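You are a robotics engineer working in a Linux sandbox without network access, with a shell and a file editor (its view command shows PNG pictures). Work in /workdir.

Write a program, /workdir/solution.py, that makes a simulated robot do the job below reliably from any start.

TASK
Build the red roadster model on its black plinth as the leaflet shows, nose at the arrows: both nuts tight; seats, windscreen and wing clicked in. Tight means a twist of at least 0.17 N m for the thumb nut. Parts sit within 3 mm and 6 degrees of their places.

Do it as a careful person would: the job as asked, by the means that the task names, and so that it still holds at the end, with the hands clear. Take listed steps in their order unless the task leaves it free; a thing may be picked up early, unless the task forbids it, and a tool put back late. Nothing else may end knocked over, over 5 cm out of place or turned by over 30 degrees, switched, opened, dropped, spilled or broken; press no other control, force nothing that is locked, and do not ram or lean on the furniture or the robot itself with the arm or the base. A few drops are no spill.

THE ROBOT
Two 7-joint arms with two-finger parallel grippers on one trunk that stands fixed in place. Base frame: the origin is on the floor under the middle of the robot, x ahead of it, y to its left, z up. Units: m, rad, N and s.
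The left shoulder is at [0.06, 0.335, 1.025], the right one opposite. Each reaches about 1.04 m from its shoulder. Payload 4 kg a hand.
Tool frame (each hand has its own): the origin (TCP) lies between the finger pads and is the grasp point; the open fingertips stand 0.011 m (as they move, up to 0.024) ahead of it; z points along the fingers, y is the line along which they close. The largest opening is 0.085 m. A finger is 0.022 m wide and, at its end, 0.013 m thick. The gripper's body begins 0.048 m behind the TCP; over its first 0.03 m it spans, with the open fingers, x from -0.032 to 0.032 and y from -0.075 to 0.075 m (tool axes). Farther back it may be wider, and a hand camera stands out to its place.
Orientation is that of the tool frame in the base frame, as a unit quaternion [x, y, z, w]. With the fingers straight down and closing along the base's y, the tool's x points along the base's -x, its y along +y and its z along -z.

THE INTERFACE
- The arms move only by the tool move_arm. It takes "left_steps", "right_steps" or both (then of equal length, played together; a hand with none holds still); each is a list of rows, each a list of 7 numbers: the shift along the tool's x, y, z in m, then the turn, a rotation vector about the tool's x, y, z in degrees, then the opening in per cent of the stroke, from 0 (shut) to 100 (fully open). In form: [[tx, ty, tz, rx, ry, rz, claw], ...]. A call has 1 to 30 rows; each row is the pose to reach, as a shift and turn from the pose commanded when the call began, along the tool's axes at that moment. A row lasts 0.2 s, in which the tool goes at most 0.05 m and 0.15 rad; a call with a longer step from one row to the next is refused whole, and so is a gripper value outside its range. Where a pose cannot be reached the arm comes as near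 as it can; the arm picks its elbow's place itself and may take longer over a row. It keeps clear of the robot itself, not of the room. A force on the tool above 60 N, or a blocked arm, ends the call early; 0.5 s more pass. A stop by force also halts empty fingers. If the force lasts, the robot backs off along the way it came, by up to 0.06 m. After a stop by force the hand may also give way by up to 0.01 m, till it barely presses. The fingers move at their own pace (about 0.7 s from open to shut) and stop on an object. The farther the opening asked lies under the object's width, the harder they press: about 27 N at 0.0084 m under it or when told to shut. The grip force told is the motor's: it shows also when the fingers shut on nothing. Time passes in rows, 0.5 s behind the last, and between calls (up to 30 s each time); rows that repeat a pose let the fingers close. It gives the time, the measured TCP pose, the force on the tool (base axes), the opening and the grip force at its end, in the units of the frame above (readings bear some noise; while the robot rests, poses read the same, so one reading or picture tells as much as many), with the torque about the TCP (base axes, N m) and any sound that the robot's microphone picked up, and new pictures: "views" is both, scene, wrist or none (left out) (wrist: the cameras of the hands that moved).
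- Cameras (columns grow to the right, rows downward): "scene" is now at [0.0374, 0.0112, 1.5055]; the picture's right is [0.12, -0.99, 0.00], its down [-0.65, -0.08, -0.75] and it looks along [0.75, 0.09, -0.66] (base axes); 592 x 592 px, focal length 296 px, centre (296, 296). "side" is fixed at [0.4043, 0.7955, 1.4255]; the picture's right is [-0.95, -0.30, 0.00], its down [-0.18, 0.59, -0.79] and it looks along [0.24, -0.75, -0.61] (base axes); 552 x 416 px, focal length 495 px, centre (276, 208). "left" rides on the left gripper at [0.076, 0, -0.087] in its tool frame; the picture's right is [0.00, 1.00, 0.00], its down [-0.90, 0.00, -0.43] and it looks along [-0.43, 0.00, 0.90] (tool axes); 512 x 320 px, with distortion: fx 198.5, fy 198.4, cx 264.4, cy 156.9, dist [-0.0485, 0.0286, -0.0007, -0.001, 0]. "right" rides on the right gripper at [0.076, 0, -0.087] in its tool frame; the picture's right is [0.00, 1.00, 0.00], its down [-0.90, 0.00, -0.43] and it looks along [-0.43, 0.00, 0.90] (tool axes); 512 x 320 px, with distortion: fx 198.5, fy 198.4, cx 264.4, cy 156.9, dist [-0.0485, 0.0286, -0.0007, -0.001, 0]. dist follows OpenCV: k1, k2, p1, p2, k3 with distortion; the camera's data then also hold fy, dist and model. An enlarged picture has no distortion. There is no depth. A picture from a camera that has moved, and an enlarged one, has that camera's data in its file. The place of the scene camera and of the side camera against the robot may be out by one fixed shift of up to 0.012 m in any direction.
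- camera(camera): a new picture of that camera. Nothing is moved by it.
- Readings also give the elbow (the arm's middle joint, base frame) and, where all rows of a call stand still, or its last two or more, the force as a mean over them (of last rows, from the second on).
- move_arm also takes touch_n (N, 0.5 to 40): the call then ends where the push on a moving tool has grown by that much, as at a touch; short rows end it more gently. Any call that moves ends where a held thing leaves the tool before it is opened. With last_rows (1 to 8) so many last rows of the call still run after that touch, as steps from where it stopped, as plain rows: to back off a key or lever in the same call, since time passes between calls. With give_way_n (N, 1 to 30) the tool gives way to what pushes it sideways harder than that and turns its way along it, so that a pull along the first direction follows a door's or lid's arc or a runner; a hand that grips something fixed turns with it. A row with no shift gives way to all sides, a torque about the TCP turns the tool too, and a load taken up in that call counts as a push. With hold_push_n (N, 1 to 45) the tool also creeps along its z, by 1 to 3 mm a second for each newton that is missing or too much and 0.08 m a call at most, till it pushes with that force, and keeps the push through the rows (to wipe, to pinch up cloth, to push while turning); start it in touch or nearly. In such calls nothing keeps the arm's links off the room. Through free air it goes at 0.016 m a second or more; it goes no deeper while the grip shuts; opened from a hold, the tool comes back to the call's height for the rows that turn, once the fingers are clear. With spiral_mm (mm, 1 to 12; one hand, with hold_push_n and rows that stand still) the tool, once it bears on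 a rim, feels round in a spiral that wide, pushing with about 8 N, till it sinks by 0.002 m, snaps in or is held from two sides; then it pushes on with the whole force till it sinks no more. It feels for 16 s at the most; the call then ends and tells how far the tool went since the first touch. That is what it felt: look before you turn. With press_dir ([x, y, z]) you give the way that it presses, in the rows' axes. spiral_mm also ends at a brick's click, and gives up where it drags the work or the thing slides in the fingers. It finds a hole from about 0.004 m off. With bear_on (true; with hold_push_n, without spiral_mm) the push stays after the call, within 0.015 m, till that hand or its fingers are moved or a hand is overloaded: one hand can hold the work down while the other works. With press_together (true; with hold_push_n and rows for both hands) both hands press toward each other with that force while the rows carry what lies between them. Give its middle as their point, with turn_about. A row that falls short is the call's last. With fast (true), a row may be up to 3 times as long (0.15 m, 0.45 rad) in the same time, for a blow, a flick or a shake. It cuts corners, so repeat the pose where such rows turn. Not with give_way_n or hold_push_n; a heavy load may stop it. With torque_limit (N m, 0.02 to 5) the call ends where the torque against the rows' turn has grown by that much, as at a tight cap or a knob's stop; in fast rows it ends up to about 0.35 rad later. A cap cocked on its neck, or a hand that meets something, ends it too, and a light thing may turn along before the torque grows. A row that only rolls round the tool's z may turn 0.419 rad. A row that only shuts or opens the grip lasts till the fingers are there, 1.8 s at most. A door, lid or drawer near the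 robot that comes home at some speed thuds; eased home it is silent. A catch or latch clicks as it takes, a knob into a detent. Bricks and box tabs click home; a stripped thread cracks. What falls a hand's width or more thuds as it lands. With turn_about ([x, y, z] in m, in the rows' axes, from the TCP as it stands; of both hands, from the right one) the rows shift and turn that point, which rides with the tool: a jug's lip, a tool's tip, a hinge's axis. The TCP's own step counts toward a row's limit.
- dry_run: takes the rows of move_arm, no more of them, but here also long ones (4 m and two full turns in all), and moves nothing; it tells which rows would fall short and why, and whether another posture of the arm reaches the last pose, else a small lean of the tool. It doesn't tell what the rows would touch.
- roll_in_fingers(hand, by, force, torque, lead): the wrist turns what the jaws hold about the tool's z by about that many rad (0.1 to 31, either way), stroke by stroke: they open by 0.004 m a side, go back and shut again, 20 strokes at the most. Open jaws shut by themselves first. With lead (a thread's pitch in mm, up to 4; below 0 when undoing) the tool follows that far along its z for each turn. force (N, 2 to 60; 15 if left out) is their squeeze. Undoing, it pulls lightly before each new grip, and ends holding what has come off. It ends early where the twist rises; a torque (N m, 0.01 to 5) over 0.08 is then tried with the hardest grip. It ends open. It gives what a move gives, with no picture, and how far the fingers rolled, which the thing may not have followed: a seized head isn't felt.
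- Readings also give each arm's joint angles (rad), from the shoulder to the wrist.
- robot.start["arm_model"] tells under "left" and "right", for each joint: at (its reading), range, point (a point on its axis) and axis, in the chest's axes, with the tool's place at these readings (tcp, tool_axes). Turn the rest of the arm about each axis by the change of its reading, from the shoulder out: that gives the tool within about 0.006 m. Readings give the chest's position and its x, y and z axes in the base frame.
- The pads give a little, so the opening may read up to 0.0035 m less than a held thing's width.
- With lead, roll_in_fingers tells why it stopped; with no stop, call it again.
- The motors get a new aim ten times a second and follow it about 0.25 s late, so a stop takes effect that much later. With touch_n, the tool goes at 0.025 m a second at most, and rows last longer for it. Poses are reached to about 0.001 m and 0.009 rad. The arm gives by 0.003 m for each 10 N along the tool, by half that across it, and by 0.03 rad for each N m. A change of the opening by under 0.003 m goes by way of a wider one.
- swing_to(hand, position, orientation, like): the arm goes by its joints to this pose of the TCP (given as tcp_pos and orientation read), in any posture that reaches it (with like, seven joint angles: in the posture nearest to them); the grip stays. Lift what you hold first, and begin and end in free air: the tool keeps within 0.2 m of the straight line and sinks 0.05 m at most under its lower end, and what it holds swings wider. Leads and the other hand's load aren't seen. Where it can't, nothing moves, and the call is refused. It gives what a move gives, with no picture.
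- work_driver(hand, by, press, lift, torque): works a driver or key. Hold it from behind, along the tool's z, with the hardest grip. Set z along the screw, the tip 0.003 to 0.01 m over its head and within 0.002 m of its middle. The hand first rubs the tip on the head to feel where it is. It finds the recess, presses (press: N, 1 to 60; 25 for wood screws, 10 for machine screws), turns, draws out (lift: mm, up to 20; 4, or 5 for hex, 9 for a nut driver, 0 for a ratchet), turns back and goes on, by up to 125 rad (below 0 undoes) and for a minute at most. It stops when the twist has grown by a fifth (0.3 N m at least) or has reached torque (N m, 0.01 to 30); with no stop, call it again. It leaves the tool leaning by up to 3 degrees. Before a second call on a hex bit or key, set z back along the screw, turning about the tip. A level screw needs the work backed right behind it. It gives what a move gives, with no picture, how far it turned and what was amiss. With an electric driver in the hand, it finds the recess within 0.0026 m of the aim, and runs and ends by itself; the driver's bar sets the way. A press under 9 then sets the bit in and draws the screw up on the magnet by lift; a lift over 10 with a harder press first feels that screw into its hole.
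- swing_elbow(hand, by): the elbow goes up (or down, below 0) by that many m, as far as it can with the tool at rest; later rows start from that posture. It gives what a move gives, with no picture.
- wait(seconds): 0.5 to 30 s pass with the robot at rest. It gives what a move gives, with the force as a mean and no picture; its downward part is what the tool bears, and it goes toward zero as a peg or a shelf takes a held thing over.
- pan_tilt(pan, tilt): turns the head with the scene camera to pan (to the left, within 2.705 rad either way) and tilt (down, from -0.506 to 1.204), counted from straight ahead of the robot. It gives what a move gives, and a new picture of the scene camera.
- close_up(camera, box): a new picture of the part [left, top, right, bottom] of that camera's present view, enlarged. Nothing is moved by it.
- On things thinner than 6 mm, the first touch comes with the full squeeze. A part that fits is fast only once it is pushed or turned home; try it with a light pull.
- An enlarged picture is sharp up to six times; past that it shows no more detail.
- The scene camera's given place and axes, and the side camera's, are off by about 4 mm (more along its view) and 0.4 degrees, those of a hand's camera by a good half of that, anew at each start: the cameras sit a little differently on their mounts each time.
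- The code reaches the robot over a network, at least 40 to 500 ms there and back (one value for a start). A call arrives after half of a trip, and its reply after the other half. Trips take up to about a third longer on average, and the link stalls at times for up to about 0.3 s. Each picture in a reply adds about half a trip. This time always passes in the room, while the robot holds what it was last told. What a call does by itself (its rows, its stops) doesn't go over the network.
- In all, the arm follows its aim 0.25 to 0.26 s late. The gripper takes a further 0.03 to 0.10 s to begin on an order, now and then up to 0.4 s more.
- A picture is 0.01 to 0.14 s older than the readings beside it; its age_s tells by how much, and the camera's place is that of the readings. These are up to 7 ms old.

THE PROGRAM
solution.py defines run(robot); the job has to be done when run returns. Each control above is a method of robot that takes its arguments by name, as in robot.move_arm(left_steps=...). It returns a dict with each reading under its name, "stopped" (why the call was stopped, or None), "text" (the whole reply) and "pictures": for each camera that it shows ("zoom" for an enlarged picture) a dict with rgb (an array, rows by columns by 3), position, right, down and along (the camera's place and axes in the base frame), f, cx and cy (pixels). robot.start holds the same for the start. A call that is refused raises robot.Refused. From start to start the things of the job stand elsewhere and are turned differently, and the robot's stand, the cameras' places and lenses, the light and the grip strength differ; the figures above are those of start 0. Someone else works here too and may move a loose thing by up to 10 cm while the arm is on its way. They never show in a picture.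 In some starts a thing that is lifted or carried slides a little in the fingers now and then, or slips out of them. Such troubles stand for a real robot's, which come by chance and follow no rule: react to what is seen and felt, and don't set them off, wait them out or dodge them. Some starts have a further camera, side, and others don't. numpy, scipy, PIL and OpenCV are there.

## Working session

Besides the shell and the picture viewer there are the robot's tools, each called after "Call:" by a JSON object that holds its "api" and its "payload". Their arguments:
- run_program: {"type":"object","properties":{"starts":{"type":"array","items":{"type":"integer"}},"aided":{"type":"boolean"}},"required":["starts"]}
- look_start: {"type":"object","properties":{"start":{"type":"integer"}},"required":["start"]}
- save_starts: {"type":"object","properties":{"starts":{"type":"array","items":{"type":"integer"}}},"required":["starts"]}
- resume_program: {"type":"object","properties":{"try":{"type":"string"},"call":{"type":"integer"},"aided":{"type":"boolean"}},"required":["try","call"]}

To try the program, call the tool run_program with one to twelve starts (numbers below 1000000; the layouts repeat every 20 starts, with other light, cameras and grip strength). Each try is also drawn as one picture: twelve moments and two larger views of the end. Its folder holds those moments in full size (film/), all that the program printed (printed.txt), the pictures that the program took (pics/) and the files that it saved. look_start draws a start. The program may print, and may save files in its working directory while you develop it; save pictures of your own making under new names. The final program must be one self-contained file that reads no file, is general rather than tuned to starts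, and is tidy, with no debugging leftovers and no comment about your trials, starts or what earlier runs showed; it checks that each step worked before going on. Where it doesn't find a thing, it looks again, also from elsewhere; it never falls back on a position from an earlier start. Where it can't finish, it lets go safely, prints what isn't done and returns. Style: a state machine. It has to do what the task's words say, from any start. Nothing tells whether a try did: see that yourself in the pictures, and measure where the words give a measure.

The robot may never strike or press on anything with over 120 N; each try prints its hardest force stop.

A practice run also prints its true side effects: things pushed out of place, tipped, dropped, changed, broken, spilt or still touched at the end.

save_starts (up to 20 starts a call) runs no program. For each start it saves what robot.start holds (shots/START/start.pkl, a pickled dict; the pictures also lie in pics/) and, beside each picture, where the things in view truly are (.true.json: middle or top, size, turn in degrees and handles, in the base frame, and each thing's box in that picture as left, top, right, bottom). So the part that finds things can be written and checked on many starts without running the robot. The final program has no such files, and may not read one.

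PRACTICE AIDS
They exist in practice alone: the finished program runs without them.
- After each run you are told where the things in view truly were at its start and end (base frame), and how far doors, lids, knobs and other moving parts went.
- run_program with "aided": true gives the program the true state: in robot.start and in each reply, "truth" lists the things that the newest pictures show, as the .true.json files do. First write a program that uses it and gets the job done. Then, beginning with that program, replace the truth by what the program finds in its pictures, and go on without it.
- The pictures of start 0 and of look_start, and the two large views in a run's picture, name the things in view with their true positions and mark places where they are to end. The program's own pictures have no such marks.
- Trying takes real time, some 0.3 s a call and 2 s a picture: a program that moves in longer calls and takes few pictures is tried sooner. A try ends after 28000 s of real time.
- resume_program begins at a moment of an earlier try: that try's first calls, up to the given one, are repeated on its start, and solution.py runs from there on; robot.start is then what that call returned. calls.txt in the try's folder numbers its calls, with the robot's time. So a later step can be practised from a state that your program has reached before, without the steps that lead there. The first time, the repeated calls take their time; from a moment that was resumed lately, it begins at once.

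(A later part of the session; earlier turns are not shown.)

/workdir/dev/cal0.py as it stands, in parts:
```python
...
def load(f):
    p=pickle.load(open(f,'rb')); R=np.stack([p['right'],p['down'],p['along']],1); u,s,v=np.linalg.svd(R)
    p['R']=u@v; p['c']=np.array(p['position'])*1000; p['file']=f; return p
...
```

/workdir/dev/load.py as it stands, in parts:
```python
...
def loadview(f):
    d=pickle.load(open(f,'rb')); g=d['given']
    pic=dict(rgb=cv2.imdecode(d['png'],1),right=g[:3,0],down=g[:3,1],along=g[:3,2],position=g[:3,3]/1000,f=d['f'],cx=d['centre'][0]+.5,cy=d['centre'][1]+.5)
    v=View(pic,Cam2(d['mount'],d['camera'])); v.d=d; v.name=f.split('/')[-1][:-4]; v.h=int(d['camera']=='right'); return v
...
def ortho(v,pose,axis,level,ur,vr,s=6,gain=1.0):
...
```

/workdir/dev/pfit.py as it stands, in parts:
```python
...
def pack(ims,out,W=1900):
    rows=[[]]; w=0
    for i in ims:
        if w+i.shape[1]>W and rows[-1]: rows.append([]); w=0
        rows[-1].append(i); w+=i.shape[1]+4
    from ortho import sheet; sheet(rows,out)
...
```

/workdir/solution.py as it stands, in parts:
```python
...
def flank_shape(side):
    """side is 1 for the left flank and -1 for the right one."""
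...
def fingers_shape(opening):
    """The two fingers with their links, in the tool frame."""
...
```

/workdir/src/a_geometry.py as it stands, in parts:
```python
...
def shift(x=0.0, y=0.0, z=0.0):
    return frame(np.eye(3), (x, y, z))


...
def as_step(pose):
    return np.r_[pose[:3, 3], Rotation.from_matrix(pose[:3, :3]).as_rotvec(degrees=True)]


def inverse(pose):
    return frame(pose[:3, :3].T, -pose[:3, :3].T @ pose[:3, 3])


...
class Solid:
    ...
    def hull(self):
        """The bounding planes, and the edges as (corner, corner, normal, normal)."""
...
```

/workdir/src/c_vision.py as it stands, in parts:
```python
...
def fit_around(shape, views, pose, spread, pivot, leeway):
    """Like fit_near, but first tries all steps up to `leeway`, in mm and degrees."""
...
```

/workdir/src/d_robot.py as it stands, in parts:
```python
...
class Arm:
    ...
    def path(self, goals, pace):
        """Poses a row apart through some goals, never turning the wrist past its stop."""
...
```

```bash
cd /workdir && cat src/e_kit.py src/f_work.py dev/log.py dev/build.py dev/load.py dev/under.py
```

```text
@dataclass
class Grip:
    """Where the fingers' ends meet on a part, the way they close and come, and its width there."""
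    at: tuple
    closing: tuple
    width: float
    approach: tuple = (0, 0, -1)
    cants: tuple = (0,)


@dataclass(eq=False)
class Kind:
    """rest: the height of its origin over the board; turns: how many headings look alike."""
    name: str
    shape: Shape
    grips: list = field(default_factory=list)
    rest: float = 0.0
    turns: int = 1
    stand: Shape = None


@dataclass(eq=False)
class Part:
    """seat: its pose on its host; depth: how far above that it first meets the car."""
    name: str
    kind: Kind
    host: "Part" = None
    seat: np.ndarray = None
    depth: float = 0.0
    fastening: str = None
    pose: np.ndarray = None
    placed: bool = False

    @property
    def shape(self):
        return self.kind.shape

    @property
    def target(self):
        return self.host.pose @ self.seat


def roadster():
    """The plinth, and the parts in the order of the leaflet."""
    along, across, slope = (1, 0, 0), (0, 1, 0), np.radians(40)
    wheels = Kind("wheel set", wheels_shape(), [Grip((0, y, 5), across, 15) for y in (54.4, -54.4)], 21.9, 2)
    seat = Kind("seat", seat_shape(), [Grip((-10, 0, 25), across, 28.7)])
    nut = Kind("thumb nut", nut_shape(), [Grip((0, 0, 1.5), across, 24.1)], turns=16)
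    flanks = {side: Kind(name, flank_shape(side),
                         [Grip((x, side * 51.5, 17), across, 11.3, cants=(0, 4, 7, 9, 11, 13, 15, 18)) for x in (-4, 0, -8)])
              for side, name in ((1, "left flank"), (-1, "right flank"))}
    plinth = Part("plinth", Kind("plinth", plinth_shape(), rest=11.6), placed=True)
    pan = Part("floor pan", Kind("floor pan", pan_shape(), [Grip((49, 0, 7), across, 43.5)]),
               plinth, shift(0.35, 0, 6.1), 65)
    dashboard = Part("dashboard", Kind("dashboard", dashboard_shape(), [Grip((0, -3, 28), along, 13.8)]),
                     pan, shift(26.6, 0, 4), 8.4)
    console = Part("centre console", Kind("centre console", console_shape(), [Grip((-3, 0, 8), across, 11.7)]),
                   pan, shift(-7.7, 0, 4), 7)
    bonnet = Part("bonnet", Kind("bonnet", bonnet_shape(), [Grip((-10, 0, 4), across, 55.8)]),
                  pan, shift(92.5, 0, 24.9), 40)
    deck = Part("rear deck", Kind("rear deck", deck_shape(), [Grip((8, 0, 5), across, 55.9)]),
                pan, shift(-93.8, 0, 24.9), 40)
    windscreen = Kind("windscreen", windscreen_shape(),
                      [Grip((-5.6, 0, 9), (np.cos(slope), 0, np.sin(slope)), 2.5, (np.sin(slope), 0, -np.cos(slope)))],
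                      10.1, stand=windscreen_stand_shape())
    wing = Kind("wing", wing_shape(), [Grip((0, 0, -11), along, 21.7)], 29.8, 2, wing_stand_shape())
    hoop = Kind("roll hoop", hoop_shape(), [Grip((0, y, -14), along, 4.2) for y in (17, -17)], 36.5, 2, hoop_stand_shape())
    return plinth, [
        pan,
        Part("front wheel set", wheels, pan, shift(91.4, 0, 15.9), 20),
        Part("rear wheel set", wheels, pan, shift(-88.1, 0, 15.9), 20),
        dashboard,
        console,
        Part("left seat", seat, pan, shift(-17.3, 24, 4), 6, "click"),
        Part("right seat", seat, pan, shift(-17.3, -24, 4), 6, "click"),
        bonnet,
        deck,
        Part("front nut", nut, plinth, shift(66.9, 0, 60.7), 10.5, "screw"),
        Part("rear nut", nut, plinth, shift(-66.9, 0, 60.7), 10.5, "screw"),
        Part("left flank", flanks[1], pan, shift(-1, 0, 4), 9.3),
        Part("right flank", flanks[-1], pan, shift(-1, 0, 4), 9.3),
        Part("windscreen", windscreen, dashboard, shift(0, 0, 42.9), 10, "click"),
        Part("wing", wing, deck, shift(-33.3, 0, 44), 11, "click"),
        Part("roll hoop", hoop, deck, shift(46.5, 0, 48), 12),
    ]


# ---------------------------------------------------------------------------------------------
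# The workplace
# ---------------------------------------------------------------------------------------------

STAND_OFF = 45.0


@dataclass
class Grasp:
    """hold: the part's pose in the tool frame; pick: the tool's pose as the fingers close."""
    arm: Arm
    hold: np.ndarray
    pick: np.ndarray
    width: float
    opening: float
    cost: float


class Workplace:
    """What is known of the things on the board, and the moves and looks among them."""

    def __init__(self, robot):
        self.link = Link(robot)
        self.arms = [Arm(self.link, name) for name in ("left", "right")]
        self.head_pose = camera_pose(robot.start["pictures"]["scene"])
        self.head = Camera(self.link, "scene", lambda: self.head_pose, (6.0, 0.4))
        self.plinth, self.parts = roadster()
        self.stands = {}

    @property
    def board(self):
        """The height of the board."""
        return self.plinth.pose[2, 3] - self.plinth.kind.rest

    def things(self, *but):
        """The shapes and poses of all known things, but for some parts."""
        known = [(part.shape, part.pose) for part in (self.plinth, *self.parts)
                 if part.pose is not None and part not in but]
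        return known + [(kind.stand, pose) for kind, pose in self.stands.items()]

    def room(self, tool, opening, things):
        """How far a hand at some pose is from the board and from some things."""
        least = np.inf
        for shape, margin in ((fingers_shape(round(opening)), 0), (palm_shape(), 4)):
            gaps = [clearance(shape, tool, *thing) for thing in things]
            least = min(least, min([carry(tool, shape.hull)[:, 2].min() - self.board, *gaps]) - margin)
        return least

    def grasps(self, part, goal):
        """The ways to hold a part that an arm reaches both where it lies and at a goal."""
        for rank, grip in enumerate(part.kind.grips):
            closing, approach = np.array(grip.closing, float), np.array(grip.approach, float)
            square = frame(np.c_[np.cross(closing, approach), closing, approach], grip.at)
            for flip, roll in itertools.product((0, 180), (0, 5, -5, 10, -10, 15, -15, 20, -20, 26, -26)):
                back = fingertip(grip.width) + 11 * np.tan(np.radians(abs(roll)))
                tool = square @ turn(z=flip) @ turn(y=roll) @ shift(z=-back)
                for arm, cant in itertools.product(self.arms, {*grip.cants, *(-c for c in grip.cants)}):
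                    pivot = square @ shift(z=-12)
                    pick = part.pose @ pivot @ turn(x=cant) @ inverse(pivot) @ tool
                    if arm.reaches(pick) and arm.reaches(goal @ tool):
                        cost = (0.2 * rank + abs(roll) / 25 + abs(cant) / 5
                                + arm.strain(pick) + 2 * arm.strain(goal @ tool))
                        opening = min(grip.width + 9 + 0.45 * abs(cant), FULLY_OPEN)
                        yield Grasp(arm, inverse(tool), pick, grip.width, opening, cost)

    def choose_grasp(self, part, goal):
        """The easiest grasp that leaves the hand room, both where the part lies and at a goal."""
        things = self.things(part)
        for grasp in sorted(self.grasps(part, goal), key=lambda grasp: grasp.cost):
            stations = ((goal @ inverse(grasp.hold), grasp.width + 6), (grasp.pick, grasp.opening))
            if all(self.room(tool @ shift(z=-back), opening, things) > 0.3
                   for back in (0, 15, 30) for tool, opening in stations):
                return grasp
        return None

    def travel(self, arm, goal, load=None):
        """Goes up, across above everything, and down to a goal; load is (part, hold)."""
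        points = [fingers_shape(round(arm.opening)).hull, palm_shape().hull]
        things = self.things()
        if load:
            points.append(carry(load[1], load[0].shape.hull))
            things = self.things(load[0])
        points = np.vstack(points)
        ceiling = max(carry(pose, shape.hull)[:, 2].max() for shape, pose in things) + 12
        level = ceiling - min((points @ pose[2, :3]).min() for pose in arm.path([goal], 40))
        above = [shift(z=max(level - pose[2, 3], 0)) @ pose for pose in (arm.pose, goal)]
        return arm.move(*above, goal, pace=25 if load else 40)

    def park(self, arm):
        """Takes an arm to the side, out of the way of the other and of the head's view."""
        goal = tool_pose(arm.shoulder + (400, arm.side * 130, 0), (0, 0, 0), -arm.side * 80)
        if apart(arm.pose, goal)[0] > 20:
            arm.move(shift(z=max(950 - arm.pose[2, 3], 0)) @ arm.pose, goal)

    def take_over(self, arm):
        """Clears the way for an arm."""
        for other in self.arms:
            if other is not arm:
                self.park(other)

    def look(self, arm, shape, pose, margin, detail=2.6):
        """A view from a hand of where a shape is expected."""
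        return arm.camera.look(carry(pose, shape.bounds + margin * np.sign(shape.bounds - shape.centre)), detail)

    def aim_camera(self, arm, point, twist, tilt, distance):
        """The tool's pose from which its camera looks at a point, tilted from the vertical."""
        yaw = heading(point - arm.shoulder) + twist
        for tilt in np.arange(tilt, -60, -4):
            pose = shift(*point) @ turn(z=yaw) @ turn(y=tilt) @ shift(z=distance) @ turn(y=-14) @ HANGING
            pose = pose @ shift(*-arm.eye[:3, 3])
            if arm.reaches(pose):
                break
        return pose

    def calibrate_hands(self):
        """Looks at the plinth from several sides with each hand; returns the fit of all views."""
        views, shape = [], self.plinth.shape
        for arm in self.arms:
            self.take_over(arm)
            ends = carry(self.plinth.pose, [(45, 0, 0), (-45, 0, 0)])
            point = min(ends, key=lambda end: np.linalg.norm(end - arm.shoulder))
            for number, (twist, tilt) in enumerate(((-100, 32), (-30, -15), (40, 8), (110, 32))):
                self.travel(arm, self.aim_camera(arm, point, arm.side * twist, tilt, 255))
                views.append(self.look(arm, shape, self.plinth.pose, 12 if views else 30, 1.7))
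                views[-1].screens = [arm.fingers()]
                if len(views) == 1:
                    pose = self.plinth.pose
                    self.plinth.pose = fit_around(shape, views, pose, (5, 5, 5, 0.001, 0.001, 2), pose,
                                                  (26, 26, 16, 0, 0, 2)).pose
                else:
                    self.plinth.pose = calibrate(shape, self.plinth.pose, views, 7 if number < 2 else 4).pose
        fit = calibrate(shape, self.plinth.pose, views, 2)
        self.plinth.pose = fit.pose
        return fit

    def measure(self, arm, part, leeway, tilt=0.4):
        """Fits a part that lies within some mm of where it is expected."""
        view = self.look(arm, part.shape, part.pose, leeway + 4)
        view.screens = [arm.fingers(), *self.things(part)]
        pivot = shift(*carry(part.pose, part.shape.centre))
        swing = 0 if part.kind.turns > 2 else min(np.degrees(2 * leeway / part.shape.size.max()), 20)
        return fit_around(part.shape, [view], part.pose, (3, 3, 0.4, tilt, tilt, max(swing, 0.01)), pivot,
                          (leeway, leeway, 0, 0, 0, swing))

    def measure_hold(self, arm, part, hold, width, view=None):
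        """Fits a part in the fingers; the fit's pose counts in the tool frame."""
        tool = arm.pose
        view = view or self.look(arm, part.shape, tool @ hold, 8)
        view.screens = [arm.fingers()]
        pivot = tool @ shift(z=fingertip(width) - 8)
        fit = fit_around(part.shape, [view], tool @ hold, (2, 0.5, 1, 0.7, 2, 0.7), pivot, (8, 0, 6, 0, 9, 0))
        fit.pose = inverse(tool) @ fit.pose
        return fit
# ---- development only: logging
import pickle, time, sys, os
np.set_printoptions(precision=2, suppress=True, linewidth=200)
DEV = dict(n=0, calls=0, tag='')
def overlay(view, shape, pose, name):
    im = np.ascontiguousarray(np.clip(view.rgb, 0, 255).astype(np.uint8))
    e = view.edges(shape, pose); uv = view.project(carry(pose, e.points))
    for p, r in zip(uv, e.rim):
        cv2.circle(im, tuple(int(round(a * 16)) for a in p), 8, (0, 255, 0) if r else (0, 200, 255), -1, cv2.LINE_AA, 4)
    cv2.imwrite(name + '.jpg', im[..., ::-1])
def dump_view(view, name, **extra):
    pickle.dump(dict(png=cv2.imencode('.png', np.clip(view.rgb, 0, 255).astype(np.uint8))[1], given=view.given, mount=view.camera.mount,
                     camera=view.camera.name, f=view.f, centre=view.centre, **extra), open(name + '.pkl', 'wb'))
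_call = Link.call
def _logged(self, control, **k):
    r = _call(self, control, **k); DEV['calls'] += 1
    if control not in ('close_up', 'camera'):
        side = k.get('hand') or ('left' if 'left_steps' in k else 'right')
        odd = [l for l in r['text'].splitlines() if not l.startswith(('left_', 'right_', 'chest', 'head', 'time_s', 'left joints', 'right joints'))]
        opts = {a: b for a, b in k.items() if not a.endswith('_steps')}
        if r['stopped'] or odd or opts or DEV.get('all'):
            print('    #%d %.0fs %s %s %s' % (DEV['calls'], r.get('time_s', 0), control, side, opts), 'tcp', 1000 * np.array(r[side + '_tcp_pos']), 'F', r[side + '_contact_force'],
                  'M', r[side + '_moment'], 'open', r[side + '_opening'], r[side + '_finger_force'], 'STOP:%s' % r['stopped'] if r['stopped'] else '', odd)
    return r
Link.call = _logged
_around = fit_around
def fit_around(shape, views, pose, spread, pivot, leeway):
    t = time.time(); f = _around(shape, views, pose, spread, pivot, leeway); DEV['n'] += 1
    name = 'f%03d_%s' % (DEV['n'], DEV['tag'].replace(' ', '_'))
    overlay(views[-1], shape, f.pose, name)
    names = {id(v): k for k, v in DEV.get('shapes', {}).items()}
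    dump_view(views[-1], name, pose=f.pose, prior=pose, pivot=pivot, spread=spread, leeway=leeway, shape=names.get(id(shape)),
              screens=[(names.get(id(s), 2 * np.abs(s.solids[0].points[:, 1]).min()), p) for s, p in views[-1].screens])
    print('  %s #%d score %.2f n %d moved' % (name, DEV['calls'], f.score, f.count), as_step(inverse(pivot) @ f.pose @ inverse(pose) @ pivot), 'doubt', f.doubt, views[-1].rgb.shape[:2], '%.1fs' % (time.time() - t))
    return f
def register(w):
    DEV['shapes'] = {p.kind.name: p.shape for p in (w.plinth, *w.parts)}
    DEV['shapes'].update({p.kind.name + ' stand': p.kind.stand for p in w.parts if p.kind.stand})
def at(x, y, z): return shift(x, y, z) @ turn(z=90)
KNOWN = {'floor pan': at(743.4, 39.7, 748), 'front wheel set': at(606.5, 393.3, 769.8), 'rear wheel set': at(766.5, 393.3, 769.8), 'dashboard': at(732.9, -172.65, 748),
         'centre console': at(629, -210.7, 748), 'left seat': at(559, -185.4, 748), 'right seat': at(559, -253.4, 748), 'bonnet': at(563.5, 292.66, 748),
         'rear deck': at(656.65, 288.8, 748), 'front nut': at(618, -320.8, 748), 'rear nut': at(556, -320.8, 748), 'left flank': at(882.55, 208.5, 748),
         'right flank': at(792.1, -127.5, 748), 'windscreen': at(732.9, -238, 758.1), 'wing': at(733, -315.65, 777.8), 'roll hoop': at(746.3, 289.5, 784.5)}
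def known_layout(w):
    w.plinth.pose = at(597.47, 39.34, 759.55)
    for p in w.parts:
        p.pose = KNOWN[p.name].copy()
        if p.kind.stand: w.stands[p.kind] = shift(z=748 - p.pose[2, 3]) @ p.pose
"""python3 dev/build.py [tail files...]: concatenates src/* (and dev tails) into solution.py"""
import sys,glob,re
def source():
    s=''
    for f in sorted(glob.glob('/workdir/src/[a-z]_*')):
        t=open(f).read()
        if f.endswith('.tpl'): t=t.replace('$','')
        s+=t
    return s
if __name__=='__main__':
    s=source()
    for f in sys.argv[1:]: s+='\n\n'+open('/workdir/dev/'+f).read()
    compile(s,'solution.py','exec'); open('/workdir/solution.py','w').write(s); print(len(s.splitlines()),'lines')
import sys,glob,pickle,time,os; sys.path.insert(0,'/workdir/dev')
from pfit import *
class Cam2:
    def __init__(s,m,name): s.mount=m; s.name=name; s.spread=np.repeat((2.5,.3),3)
def loadview(f):
    d=pickle.load(open(f,'rb')); g=d['given']
    pic=dict(rgb=cv2.imdecode(d['png'],1),right=g[:3,0],down=g[:3,1],along=g[:3,2],position=g[:3,3]/1000,f=d['f'],cx=d['centre'][0]+.5,cy=d['centre'][1]+.5)
    v=View(pic,Cam2(d['mount'],d['camera'])); v.d=d; v.name=f.split('/')[-1][:-4]; v.h=int(d['camera']=='right'); return v
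from ortho import ortho as _o, sheet
def ortho(v,pose,axis,level,ur,vr,s=6,gain=1.0):
    u=np.arange(ur[0],ur[1],1/s); w=np.arange(vr[1],vr[0],-1/s); U,V=np.meshgrid(u,w)
    P=np.zeros(U.shape+(3,)); o=[i for i in range(3) if i!=axis]; P[...,o[0]]=U; P[...,o[1]]=V; P[...,axis]=level
    uv=v.project(carry(pose,P)).astype(np.float32)
    im=cv2.remap(v.rgb,uv[...,0],uv[...,1],cv2.INTER_CUBIC)
    im=(255*(im/255.)**(1/gain)).astype(np.uint8); ov=im.copy()
    for a in range(int(np.ceil(ur[0]/10))*10,int(ur[1]),10):
        x=int(round((a-ur[0])*s)); cv2.line(ov,(x,0),(x,im.shape[0]),(0,255,255),1)
    for a in range(int(np.ceil(vr[0]/10))*10,int(vr[1]),10):
        y=int(round((vr[1]-a)*s)); cv2.line(ov,(0,y),(im.shape[1],y),(0,255,255),1)
    im=cv2.addWeighted(im,.8,ov,.2,0)
    for a in range(int(np.ceil(ur[0]/10))*10,int(ur[1]),10): cv2.putText(im,str(a),(int((a-ur[0])*s)-10,12),0,.38,(0,0,255),1)
    for a in range(int(np.ceil(vr[0]/10))*10,int(vr[1]),10): cv2.putText(im,str(a),(0,int((vr[1]-a)*s)+4),0,.38,(0,0,255),1)
    return im
def run(robot):
    w = Workplace(robot); register(w); known_layout(w)
    for a in w.arms: w.park(a)
    print([a.reading('joint angles') for a in w.arms])
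    v = w.head.look(carry(w.plinth.pose, box(-410, 410, -280, 100, -12, 50, 0).points), 1.5); dump_view(v, 'scene'); cv2.imwrite('scene.jpg', v.rgb[..., ::-1])
    w.plinth.pose = shift(9, -12, 6) @ w.plinth.pose
    f = w.calibrate_hands(); print('calibrated', f.score, as_step(f.pose), [as_step(a.camera.mount) for a in w.arms])
    for p in w.parts:
        if p.name in ('front wheel set', 'right seat', 'front nut'): continue
        DEV['tag'] = p.name; print('==', p.name)
        goal = p.pose if 'flank' not in p.name else w.plinth.pose
        g = w.choose_grasp(p, goal); arm = g.arm; w.take_over(arm); arm.aim = 85
        w.travel(arm, g.pick @ shift(z=-STAND_OFF))
        p.pose = w.measure(arm, p, 6, 3 if p.name == 'windscreen' else 0.4).pose
        g = w.choose_grasp(p, goal)
        if g.arm is not arm: print('other arm'); continue
        arm.aim = g.opening; arm.move(g.pick @ shift(z=-25), rest=2)
        DEV['all'] = True
        arm.move(g.pick, pace=5, touch_n=6); print('   miss', as_step(inverse(g.pick) @ arm.pose))
        p.pose = w.measure(arm, p, 2, 3 if p.name == 'windscreen' else 0.4).pose
        before = inverse(arm.pose) @ p.pose
        arm.set_fingers(0)
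        arm.move(shift(z=25) @ arm.pose, pace=5, rest=3)
        DEV['all'] = False
        print('   before vs plan', as_step(before @ inverse(g.hold)), 'width', g.width, arm.opening)
        hold = w.measure_hold(arm, p, g.hold, g.width).pose
        other = w.arms[arm.name == 'left']; s = arm.side
        arm.move(shift(z=1000 - arm.pose[2, 3]) @ arm.pose, pace=25)
        up = 0 if p.name not in ('floor pan',) else 0
        look = tool_pose((560, -s * 75, 1020), (s * 90, 0, 0), s * 90)
        base = tool_pose((560, s * 45, 1060), (-s * 90, 0, 0), -s * 90)
        if p.name == 'floor pan': look = shift(0, -s * 30, -30) @ look
        pivot = shift(560, s * 20, 1060)
        for k, tr in enumerate((turn(), turn(z=s * 35), turn(x=s * 40))):
            arm.move(pivot @ tr @ inverse(pivot) @ base, pace=25, rest=3)
            if k == 0: other.aim = 85; other.move(look, rest=3)
            v = w.look(other, p.shape, arm.pose @ hold, 6, 4.0 if p.shape.size.max() < 200 else 2.5); name = 'u_%s_%d' % (p.name.replace(' ', '_'), k)
            v.screens = [other.fingers(), arm.fingers()]
            dump_view(v, name, tool=arm.pose, hold=hold, opening=arm.opening, other=other.pose); overlay(v, p.shape, arm.pose @ hold, name)
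        w.park(other)
        if 'flank' not in p.name: goal = p.pose
        else: goal = w.plinth.pose
        w.travel(arm, shift(z=18) @ goal @ inverse(hold), (p, hold))
        hold = w.measure_hold(arm, p, hold, g.width).pose
        DEV['all'] = True
        arm.settle(shift(z=14) @ goal @ inverse(hold), carry(hold, p.shape.bounds), 0.4)
        t0 = arm.pose; r = arm.play([shift(z=-z) @ t0 for z in np.arange(1, 18.)], touch_n=3)
        print('   down: left', as_step(inverse(goal) @ arm.pose @ hold))
        p.pose = arm.pose @ hold
        arm.set_fingers(g.width + 8); DEV['all'] = False
        arm.move(arm.pose @ shift(z=-STAND_OFF), pace=15); arm.set_fingers(85)
        p.pose = w.measure(arm, p, 4, 3 if p.name == 'windscreen' else 0.4).pose
        print('   joints', arm.reading('joint angles'))
```

```bash
cd /workdir && cat dev/pfit.py dev/mont.py dev/fine.py dev/gfit.py; ls runs/006_start0 | head -100; ls start0/pics
```

```text
"""parametric fit of the $-marked numbers in b_parts.tpl"""
import re,sys,glob,pickle,time
sys.path.insert(0,'/workdir/dev')
S='/workdir/src/'
exec(open(S+'a_geometry.py').read()); exec(open(S+'c_vision.py').read())
np.set_printoptions(precision=2,suppress=True,linewidth=170)
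tpl=open(S+'b_parts.tpl').read(); pat=re.compile(r'\$(-?[\d.]+)')
Q=[float(m) for m in pat.findall(tpl)]
cnt=itertools.count(); exec(pat.sub(lambda m:f'Q[{next(cnt)}]',tpl))
def writeback(Q):
    c=iter(Q); open(S+'b_parts.tpl','w').write(pat.sub(lambda m:'$'+('%g'%(round(next(c),2)+0.0)),tpl))
RealShape=Shape
def rawpoints(fn):
    global Shape
    Shape=lambda solids,marks=(),spacing=0:(np.vstack([s.points for s in solids]+[m.points for m in marks]),np.mean([s.radius for s in solids]))
    try: return fn()
    finally: Shape=RealShape
CAL=np.load('/workdir/dev/cal0.npy')
class Cam:
    def __init__(s,m): s.mount=m; s.spread=np.repeat((2.5,.3),3)
CAMS=[Cam(step(c)) for c in CAL]
BAD=['dash_-180_40','screen_-180_40','wing_-180_40','console_-180_40','flr0_-180','flr1_-180','flr0_-270','flr1_-270','flr2_-270','pan_f_0_0','pan_m_0_0','pan_r_0_0','pan_f_90','pan_m_90','pan_r_90']
def getviews(pats):
    out=[]
    for pt in pats:
        for f in sorted(glob.glob(f'/workdir/runs/00[45]_start0/{pt}.pkl')):
            if any(b in f for b in BAD): continue
            p=pickle.load(open(f,'rb')); rd=p['reading']
            h=int(np.linalg.norm(np.array(rd['right_tcp_pos'])-p['position'])<np.linalg.norm(np.array(rd['left_tcp_pos'])-p['position']))
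            v=View(p,CAMS[h]); v.name=f.split('/')[-1][:-4]; v.h=h; out.append(v)
    return out
def draw(view,shape,pose,camera=None,s=1.0,crop=True,im=None):
    camera=view.pose if camera is None else camera
    e=view.edges(shape,pose,camera); uv=view.pixels(carry(inverse(camera)@pose,e.points))
    if im is None: im=cv2.resize(view.rgb,None,fx=s,fy=s,interpolation=cv2.INTER_CUBIC)
    q=(uv+.5)*s-.5
    for p,r in zip(q,e.rim): cv2.circle(im,tuple(int(round(a*16)) for a in p),10,(0,255,0) if r else (0,200,255),-1,cv2.LINE_AA,4)
    if crop and len(q):
        a=np.maximum(q.min(0)-15,0).astype(int); b=(q.max(0)+15).astype(int); im=im[a[1]:b[1],a[0]:b[0]]
    return im
def pack(ims,out,W=1900):
    rows=[[]]; w=0
    for i in ims:
        if w+i.shape[1]>W and rows[-1]: rows.append([]); w=0
        rows[-1].append(i); w+=i.shape[1]+4
    from ortho import sheet; sheet(rows,out)
def pfit(items,reach=2.0,rounds=3,zsd=None,verbose=True,viewsd=0.12,calsd=1e-4,fsd=1e-6):
    """items: list of (fn, views, pose); shared Q"""
    Q0=np.array(Q); rp=[rawpoints(fn) for fn,_,_ in items]; idx=[]; D=[[] for _ in items]
    for i in range(len(Q)):
        Q[i]+=1e-3; d=[rawpoints(fn) for fn,_,_ in items]; Q[i]-=1e-3
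        if any(np.abs(a[0]-b[0]).max()>0 for a,b in zip(d,rp)): idx.append(i)
    poses=[p for _,_,p in items]; allv=[v for _,vs,_ in items for v in vs]
    nq=len(idx); n=nq+6*len(items)+3*len(allv)+14; tot=np.zeros(n)
    sd=np.r_[[0.15 if 0<abs(Q0[i])<1 else 2.0 for i in idx],np.ravel([[2,2,z,.1,.1,1] for z in np.broadcast_to(zsd,len(items))]),[viewsd]*3*len(allv),[calsd*a for a in(2,2,2,.3,.3,.3,fsd)]*2]
    for wide in [reach]*(rounds-2)+[1.0,0.7]:
        rows=[]; vi=0
        for k,(fn,views,_) in enumerate(items):
            sh=fn(); base=rawpoints(fn)[0]; dP=[]
            for i in idx:
                Q[i]+=1e-3; dP.append((rawpoints(fn)[0]-base)/1e-3); Q[i]-=1e-3
            for v in views:
                o=nq+6*len(items)+3*vi; vi+=1; oc=n-14+7*v.h; cam=shift(*tot[o:o+3])@v.pose@step(tot[oc:oc+6]); v.cam=cam; v.f0=getattr(v,'f0',v.f); v.f=v.f0*(1+tot[oc+6]/100); v.o=o
                e=v.edges(sh,poses[k],cam)
                if len(e.index)<3: continue
                T=inverse(cam)@poses[k]; uv,ac,sc=v.trace(e,T); off,cl=v.edges_near(uv,ac,wide*np.median(sc))
                J=np.zeros((len(uv),n)); en=sh.ends[e.index]; s=sh.share[e.index]
                g=lambda T,P:((v.pixels(carry(T,P))-uv)*ac).sum(1)/.01
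                for j,d in enumerate(dP): J[:,j]=g(T,e.points+.01*(d[en[:,0]]*(1-s)+d[en[:,1]]*s))
                for j in range(6): J[:,nq+6*k+j]=g(T@step(.01*np.eye(6)[j]),e.points)
                for j in range(3): J[:,o+j]=g(inverse(shift(*.01*np.eye(3)[j])@cam)@poses[k],e.points)
                for j in range(6): J[:,oc+j]=g(inverse(cam@step(.01*np.eye(6)[j]))@poses[k],e.points)
                J[:,oc+6]=((uv-v.centre)*ac).sum(1)/100
                rows.append((off,cl,J.astype(np.float32),sc,e.weight))
        off,cl,J,sc,w=(np.concatenate(c) for c in zip(*rows)); noise=np.hypot(.15*sc,.5)[:,None]; ch=np.zeros(n)
        for blur in np.geomspace(wide/1.6,wide/4,8):
            m=off-(J@ch)[:,None]; b=cl*np.exp(-.5*(m/np.hypot(blur*sc,.5)[:,None])**2); b/=b.sum(1,keepdims=True)+.15; b*=.2*w[:,None]/noise**2
            H=(J.T*b.sum(1))@J+np.diag(sd**-2.); ch=np.linalg.solve(H,J.T@(b*off).sum(1)-tot/sd**2)
        tot+=ch
        for j,i in enumerate(idx): Q[i]+=ch[j]
        for k in range(len(items)): poses[k]=poses[k]@step(ch[nq+6*k:nq+6*k+6])
        m=off-(J@ch)[:,None]; score=np.average((cl*np.exp(-.5*(m/(2*noise))**2)).max(1),weights=w)
    if verbose:
        print('score %.2f'%score,' '.join('%g>%.2f'%(Q0[i],Q[i]) for i in idx))
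        for p in poses: print('   pose',as_step(p),'view shift rms %.2f'%tot[nq+6*len(items):-14].std())
    pfit.tot=tot
    return poses
def at(x,y,z): return shift(x,y,z)@turn(z=90)
ITEMS={'plinth':[(plinth_shape,['plinth*'],at(597.3,39.6,759.7))],'pan':[(pan_shape,['pan*'],at(743.3,39.7,748))],
'wheels':[(wheels_shape,['wheel*'],at(606.5,394,769))],'dash':[(dashboard_shape,['dash*'],at(732.5,-172.6,748))],
'console':[(console_shape,['console*'],at(629,-211,748))],'seat':[(seat_shape,['seat*'],at(559.3,-185,748))],
'bonnet':[(bonnet_shape,['bonnet*'],at(563.5,292.66,748))],'deck':[(deck_shape,['deck*'],at(656.5,289.3,748))],
'nut':[(nut_shape,['nut*'],at(618,-320,748))],
'flank':[(lambda:flank_shape(1),['fll*'],at(882,207.5,748)),(lambda:flank_shape(-1),['flr*'],at(793,-128,748))],
'screen':[(windscreen_shape,['screen*'],at(732.5,-239,758.5))],'wing':[(wing_shape,['wing*'],at(732.5,-315.8,779.5))],
'hoop':[(hoop_shape,['hoop*'],at(746.5,289.5,783.5))],'stand':[(hoop_stand_shape,['hoop*'],at(746.5,289.5,748))]}
if __name__=='__main__':
    ims=[]
    for name in sys.argv[2:]:
        t=time.time(); it=[(fn,getviews(p),pose) for fn,p,pose in ITEMS[name]]; print(name,end=' ')
        poses=pfit(it,reach=2.5,rounds=5,zsd=2 if name in('plinth','wheels','screen','wing','hoop') else 0.1)
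        for (fn,vs,_),p in zip(it,poses):
            sh=fn(); ims+=[draw(v,sh,p,v.cam,0.8) for v in vs[1::max(2,len(vs)//3)][:3]]
    pack(ims,'/tmp/m.png')
    if sys.argv[1]=='w': writeback(Q)
import sys
from PIL import Image, ImageDraw
import os
def mont(out, files, cols=3, scale=1.0):
    ims=[Image.open(f).convert('RGB') for f in files]
    ims=[i.resize((int(i.width*scale),int(i.height*scale)),Image.LANCZOS) for i in ims]
    w=max(i.width for i in ims); h=max(i.height for i in ims)
    rows=(len(ims)+cols-1)//cols
    W=Image.new('RGB',(w*cols,h*rows))
    for k,i in enumerate(ims):
        ImageDraw.Draw(i).text((3,3),os.path.basename(files[k]),fill=(0,255,0))
        W.paste(i,((k%cols)*w,(k//cols)*h))
    W.save(out)
if __name__=='__main__':
    mont(sys.argv[1],sys.argv[4:],int(sys.argv[2]),float(sys.argv[3]))
def run(robot):
    w = Workplace(robot); register(w); known_layout(w); t00 = time.time()
    for a in w.arms: w.park(a)
    v = w.head.look(carry(w.plinth.pose, box(-420, 440, -300, 110, -12, 50, 0).points), 1.5); dump_view(v, 'scene')
    print('t', time.time() - t00)
    for a, y, yaw in ((w.arms[0], 100, -90), (w.arms[1], 0, 90)):
        w.take_over(a); home = tool_pose((597, y, 900), (0, 0, 0), yaw); a.move(home); a.move(home)
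        start = a.pose; state = dict(c=np.zeros(3))
        def go(points, tag, **k):
            R = start[:3, :3]; rows = [[*map(float, R.T @ (np.array(p, float) - state['c']) / 1000), 0, 0, 0, 100] for p in points]
            w.link.call('move_arm', **{a.name + '_steps': rows}, **k); state['c'] = np.array(points[-1], float)
            print(tag.ljust(12), 'cmd', state['c'], 'err', a.pose[:3, 3] - start[:3, 3] - state['c'], as_step(a.pose @ inverse(start))[3:], a.reading('joint angles'))
        for ax in range(3):
            for d in (5, 0, -5, 0):
                go([d * np.eye(3)[ax]], 'step')
        go([np.zeros(3)] * 10, 'rest')
        def dither(c, amp, n, period):
            return [c + amp * (1 - i / n) * np.array([np.cos(2 * np.pi * i / period), np.sin(2 * np.pi * i / period), np.cos(2 * np.pi * i / period + 2)]) for i in range(n + 1)]
        for amp, n, period in ((3, 12, 4), (2, 8, 2), (2, 8, 4)):
            for off in ((5, 5, 5), (-5, -5, -5), (5, -5, 0)):
                go([np.array(off)], 'away'); go(dither(np.zeros(3), amp, n, period), 'dither %s' % amp)
        for off in ((5, 5, 0), (-5, -5, 0)):
            go([np.array(off)], 'away'); go([np.zeros(3)], 'back')
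            for z in (2, 4, 6, 9, 12, 16, 20): go([(0, 0, -z + 1), (0, 0, -z)], 'down')
            go([np.zeros(3)], 'up')
        for d in (0.3, 0.6, 0.9, 1.2, 1.5, 1.8, 1.5, 1.2, 0.9, 0.6, 0.3, 0, -0.3): go([(0, d, 0)], 'small y')
        print('t', time.time() - t00)
import sys; sys.path.insert(0,'/workdir/dev')
from pfit import *
import pfit as P
names=['plinth','pan','bonnet','deck','wheels','stand','console','seat','dash','nut']
it=[(fn,getviews(p),pose) for n in names for fn,p,pose in ITEMS[n]]
poses=P.pfit(it,reach=2.2,rounds=5,zsd=[2 if n in('plinth','wheels') else .1 for n in names],calsd=1,fsd=float(sys.argv[1]),viewsd=0.2)
t=P.pfit.tot; print(t[-14:].reshape(2,7))
for _,vs,_ in it:
    print(' | '.join(v.name+str(t[v.o:v.o+3]) for v in vs))
if len(sys.argv)>2:
    writeback(Q); np.save('/workdir/dev/cal0.npy',[as_step(step(CAL[h])@step(t[-14:].reshape(2,7)[h,:6])) for h in(0,1)])
calls.txt
f001_.jpg
f001_.pkl
f002_floor_pan.jpg
f002_floor_pan.pkl
f003_floor_pan.jpg
f003_floor_pan.pkl
f004_floor_pan.jpg
f004_floor_pan.pkl
f005_floor_pan.jpg
f005_floor_pan.pkl
f006_floor_pan.jpg
f006_floor_pan.pkl
f007_rear_wheel_set.jpg
f007_rear_wheel_set.pkl
f008_rear_wheel_set.jpg
f008_rear_wheel_set.pkl
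f009_rear_wheel_set.jpg
f009_rear_wheel_set.pkl
f010_rear_wheel_set.jpg
f010_rear_wheel_set.pkl
f011_rear_wheel_set.jpg
f011_rear_wheel_set.pkl
f012_dashboard.jpg
f012_dashboard.pkl
f013_dashboard.jpg
f013_dashboard.pkl
f014_dashboard.jpg
f014_dashboard.pkl
f015_dashboard.jpg
f015_dashboard.pkl
f016_dashboard.jpg
f016_dashboard.pkl
f017_centre_console.jpg
f017_centre_console.pkl
f018_centre_console.jpg
f018_centre_console.pkl
f019_centre_console.jpg
f019_centre_console.pkl
f020_centre_console.jpg
f020_centre_console.pkl
f021_centre_console.jpg
f021_centre_console.pkl
f022_left_seat.jpg
f022_left_seat.pkl
f023_left_seat.jpg
f023_left_seat.pkl
f024_left_seat.jpg
f024_left_seat.pkl
f025_left_seat.jpg
f025_left_seat.pkl
f026_left_seat.jpg
f026_left_seat.pkl
f027_bonnet.jpg
f027_bonnet.pkl
f028_bonnet.jpg
f028_bonnet.pkl
f029_bonnet.jpg
f029_bonnet.pkl
f030_bonnet.jpg
f030_bonnet.pkl
f031_bonnet.jpg
f031_bonnet.pkl
f032_rear_deck.jpg
f032_rear_deck.pkl
f033_rear_deck.jpg
f033_rear_deck.pkl
f034_rear_deck.jpg
f034_rear_deck.pkl
f035_rear_deck.jpg
f035_rear_deck.pkl
f036_rear_deck.jpg
f036_rear_deck.pkl
f037_rear_nut.jpg
f037_rear_nut.pkl
f038_rear_nut.jpg
f038_rear_nut.pkl
f039_rear_nut.jpg
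f039_rear_nut.pkl
f040_rear_nut.jpg
f040_rear_nut.pkl
f041_rear_nut.jpg
f041_rear_nut.pkl
f042_left_flank.jpg
f042_left_flank.pkl
f043_left_flank.jpg
f043_left_flank.pkl
f044_left_flank.jpg
f044_left_flank.pkl
f045_left_flank.jpg
f045_left_flank.pkl
f046_left_flank.jpg
f046_left_flank.pkl
f047_right_flank.jpg
f047_right_flank.pkl
f048_right_flank.jpg
f048_right_flank.pkl
f049_right_flank.jpg
f049_right_flank.pkl
f050_right_flank.jpg
000_left.json
000_left.png
000_right.json
000_right.png
000_scene.json
000_scene.png
000_side.json
000_side.png
```

```bash
cd /workdir && ls runs/002_start0 | head -30; ls runs/003_start0 | head -40; ls runs/006_start0/u_*jpg; python3 -c "
import json
d=json.load(open('shots/0/pics/000_scene.true.json')) if __import__('os').path.exists('shots/0/pics/000_scene.true.json') else None
print(json.dumps(d)[:5000])
"; ls shots/0 shots/0/pics
```

```text
calls.txt
film
film.png
l0.pkl
l0.png
pics
printed.txt
solution.py
calls.txt
film
film.png
l0.pkl
l0.png
leaf_0_0.pkl
leaf_0_0.png
leaf_0_1.pkl
leaf_0_1.png
leaf_0_2.pkl
leaf_0_2.png
leaf_0_3.pkl
leaf_0_3.png
leaf_0_4.pkl
leaf_0_4.png
leaf_1_0.pkl
leaf_1_0.png
leaf_1_1.pkl
leaf_1_1.png
leaf_1_2.pkl
leaf_1_2.png
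leaf_1_3.pkl
leaf_1_3.png
leaf_1_4.pkl
leaf_1_4.png
leaf_2_0.pkl
leaf_2_0.png
leaf_2_1.pkl
leaf_2_1.png
leaf_2_2.pkl
leaf_2_2.png
leaf_2_3.pkl
leaf_2_3.png
leaf_2_4.pkl
leaf_2_4.png
leaf_3_0.pkl
leaf_3_0.png
leaf_3_1.pkl
leaf_3_1.png
leaf_3_2.pkl
runs/006_start0/u_bonnet_0.jpg
runs/006_start0/u_bonnet_1.jpg
runs/006_start0/u_bonnet_2.jpg
runs/006_start0/u_centre_console_0.jpg
runs/006_start0/u_centre_console_1.jpg
runs/006_start0/u_centre_console_2.jpg
runs/006_start0/u_dashboard_0.jpg
runs/006_start0/u_dashboard_1.jpg
runs/006_start0/u_dashboard_2.jpg
runs/006_start0/u_floor_pan_0.jpg
runs/006_start0/u_floor_pan_1.jpg
runs/006_start0/u_floor_pan_2.jpg
runs/006_start0/u_left_flank_0.jpg
runs/006_start0/u_left_flank_1.jpg
runs/006_start0/u_left_flank_2.jpg
runs/006_start0/u_left_seat_0.jpg
runs/006_start0/u_left_seat_1.jpg
runs/006_start0/u_left_seat_2.jpg
runs/006_start0/u_rear_deck_0.jpg
runs/006_start0/u_rear_deck_1.jpg
runs/006_start0/u_rear_deck_2.jpg
runs/006_start0/u_rear_nut_0.jpg
runs/006_start0/u_rear_nut_1.jpg
runs/006_start0/u_rear_nut_2.jpg
runs/006_start0/u_rear_wheel_set_0.jpg
runs/006_start0/u_rear_wheel_set_1.jpg
runs/006_start0/u_rear_wheel_set_2.jpg
runs/006_start0/u_right_flank_0.jpg
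runs/006_start0/u_right_flank_1.jpg
runs/006_start0/u_right_flank_2.jpg
runs/006_start0/u_roll_hoop_0.jpg
runs/006_start0/u_roll_hoop_1.jpg
runs/006_start0/u_roll_hoop_2.jpg
runs/006_start0/u_windscreen_0.jpg
runs/006_start0/u_windscreen_1.jpg
runs/006_start0/u_windscreen_2.jpg
runs/006_start0/u_wing_0.jpg
runs/006_start0/u_wing_1.jpg
runs/006_start0/u_wing_2.jpg
{"time_s": 0.0, "things": [{"name": "model floor pan", "centre": [0.743, 0.04, 0.764], "size": [0.286, 0.108, 0.032], "yaw": -90.0, "tilt": 0, "foot_top_z": [0.748, 0.78], "box": [274, 315, 356, 342]}, {"name": "model wheel set", "centre": [0.606, 0.394, 0.77], "size": [0.044, 0.124, 0.044], "yaw": -90.0, "tilt": 3, "foot_top_z": [0.747, 0.793], "box": [183, 326, 211, 365]}, {"name": "model wheel set", "centre": [0.766, 0.394, 0.77], "size": [0.044, 0.124, 0.044], "yaw": -90.0, "tilt": 3, "foot_top_z": [0.747, 0.793], "box": [202, 301, 221, 327]}, {"name": "model centre console", "centre": [0.629, -0.21, 0.761], "size": [0.05, 0.012, 0.026], "yaw": -90.0, "tilt": 0, "foot_top_z": [0.748, 0.774], "box": [382, 356, 400, 365]}, {"name": "model dashboard", "centre": [0.733, -0.176, 0.769], "size": [0.021, 0.091, 0.043], "yaw": -90.0, "tilt": 0, "foot_top_z": [0.748, 0.791], "box": [372, 318, 383, 347]}, {"name": "model bonnet", "centre": [0.563, 0.29, 0.763], "size": [0.11, 0.056, 0.03], "yaw": -90.0, "tilt": 0, "foot_top_z": [0.748, 0.778], "box": [206, 351, 246, 373]}, {"name": "model rear deck", "centre": [0.656, 0.29, 0.763], "size": [0.104, 0.056, 0.03], "yaw": -90.0, "tilt": 0, "foot_top_z": [0.748, 0.778], "box": [216, 329, 252, 349]}, {"name": "left model flank", "centre": [0.836, 0.208, 0.773], "size": [0.29, 0.037, 0.05], "yaw": -90.0, "tilt": 0, "foot_top_z": [0.748, 0.798], "box": [263, 295, 309, 311]},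 {"name": "right model flank", "centre": [0.838, -0.128, 0.773], "size": [0.29, 0.037, 0.05], "yaw": -90.0, "tilt": 0, "foot_top_z": [0.748, 0.798], "box": [321, 299, 405, 320]}, {"name": "model roll hoop", "centre": [0.746, 0.29, 0.768], "size": [0.005, 0.045, 0.038], "yaw": -90.0, "tilt": 0, "foot_top_z": [0.749, 0.787]}, {"name": "model seat", "centre": [0.559, -0.185, 0.774], "size": [0.037, 0.029, 0.053], "yaw": -90.0, "tilt": 0, "foot_top_z": [0.748, 0.801], "box": [378, 369, 395, 386]}, {"name": "model seat", "centre": [0.559, -0.253, 0.774], "size": [0.037, 0.029, 0.053], "yaw": -90.0, "tilt": 0, "foot_top_z": [0.748, 0.801], "box": [401, 372, 420, 389]}, {"name": "thumb nut", "centre": [0.556, -0.32, 0.753], "size": [0.025, 0.025, 0.011], "yaw": -90.0, "tilt": 0, "foot_top_z": [0.748, 0.759], "box": [428, 381, 439, 391]}, {"name": "thumb nut", "centre": [0.618, -0.32, 0.753], "size": [0.025, 0.025, 0.011], "yaw": -90.0, "tilt": 0, "foot_top_z": [0.748, 0.759], "box": [424, 364, 434, 373]}, {"name": "model windscreen", "centre": [0.733, -0.246, 0.766], "size": [0.022, 0.09, 0.037], "yaw": -90.0, "tilt": 3, "foot_top_z": [0.747, 0.785], "box": [393, 323, 406, 346]}, {"name": "model rear wing", "centre": [0.733, -0.315, 0.765], "size": [0.026, 0.101, 0.033], "yaw": -90.0, "tilt": 0, "foot_top_z": [0.749, 0.782], "box": [414, 322, 429, 348]}]}
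shots/0:
pics
start.pkl

shots/0/pics:
000_left.json
000_left.png
000_left.true.json
000_right.json
000_right.png
000_right.true.json
000_scene.json
000_scene.png
000_scene.true.json
000_side.json
000_side.png
000_side.true.json
```

View /workdir/runs/006_start0/scene.jpg

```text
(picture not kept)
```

```bash
cd /workdir && cat > /tmp/u1.py <<'E'
import sys; sys.path.insert(0,'/workdir/dev')
from load import *
SH={'floor_pan':pan_shape,'dashboard':dashboard_shape,'centre_console':console_shape,'left_seat':seat_shape,'bonnet':bonnet_shape,'rear_deck':deck_shape,'left_flank':lambda:flank_shape(1),'right_flank':lambda:flank_shape(-1),'rear_nut':nut_shape,'windscreen':windscreen_shape,'wing':wing_shape,'roll_hoop':hoop_shape,'rear_wheel_set':wheels_shape}
def uviews(n):
    out=[]; sh=SH[n]()
    for k in range(3):
        v=loadview(f'/workdir/runs/006_start0/u_{n}_{k}.pkl'); d=v.d
        v.screens=[(fingers_shape(round(d['opening'])),d['tool']),(fingers_shape(85),d['other'])]
        pose=d['tool']@d['hold']; piv=pose@shift(*sh.centre)
        f=fit_around(sh,[v],pose,(2,2,2,2,2,2),piv,(3,3,3,0,0,0))
        print(n,k,'%.2f'%f.score,f.count,as_step(inverse(pose)@f.pose),v.rgb.shape)
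        out.append((v,f.pose))
    return sh,out
if __name__=='__main__':
    ims=[]
    for n in sys.argv[1:]:
        sh,vs=uviews(n); lo,hi=sh.hull.min(0),sh.hull.max(0)
        for v,p in vs[:2]:
            s=6 if sh.size.max()<200 else 5
            if sh.size.max()<60: s=8
            ims.append(ortho(v,p,2,0,(lo[0]-6,hi[0]+6),(lo[1]-6,hi[1]+6),s,1.6))
    pack(ims,'/tmp/m.png')
E
python3 /tmp/u1.py dashboard centre_console left_seat bonnet rear_deck
```

```text
dashboard 0 0.86 203 [ 0.67 -0.56  1.4  -1.21  0.3   0.55] (625, 521, 3)
dashboard 1 0.94 229 [ 0.25  0.21  1.87 -0.34 -0.53  0.55] (625, 520, 3)
dashboard 2 0.95 226 [0.6  0.8  1.76 0.14 0.24 0.45] (629, 522, 3)
centre_console 0 0.82 124 [ 0.12 -0.02  0.79 -0.1   0.94 -0.08] (320, 512, 3)
centre_console 1 0.92 185 [0.04 0.1  0.84 1.46 0.64 0.32] (320, 512, 3)
centre_console 2 0.89 178 [-0.85  0.29  0.99  0.42  0.5  -0.11] (320, 512, 3)
left_seat 0 0.97 116 [ 0.3   0.14  0.29 -0.25  0.29  0.4 ] (320, 512, 3)
left_seat 1 0.94 198 [ 0.2  -0.51  0.94 -0.04  1.49  0.36] (320, 512, 3)
left_seat 2 0.95 200 [-0.38  0.08  0.59 -0.2   1.53  0.44] (621, 521, 3)
bonnet 0 0.95 228 [ 2.05  0.46  1.45  0.35 -0.38  0.61] (624, 516, 3)
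bonnet 1 0.90 307 [ 2.    0.36  1.42  0.24 -0.3   0.67] (630, 529, 3)
bonnet 2 0.94 296 [ 1.5   0.4   0.73  0.21 -0.31  0.55] (627, 523, 3)
rear_deck 0 0.92 220 [ 1.39  0.46  1.36 -0.11  0.57  0.64] (626, 528, 3)
rear_deck 1 0.93 301 [ 1.49  0.53  1.03 -0.15  0.19  0.65] (626, 523, 3)
rear_deck 2 0.94 282 [1.33 0.36 0.99 0.11 0.32 0.54] (617, 523, 3)
```

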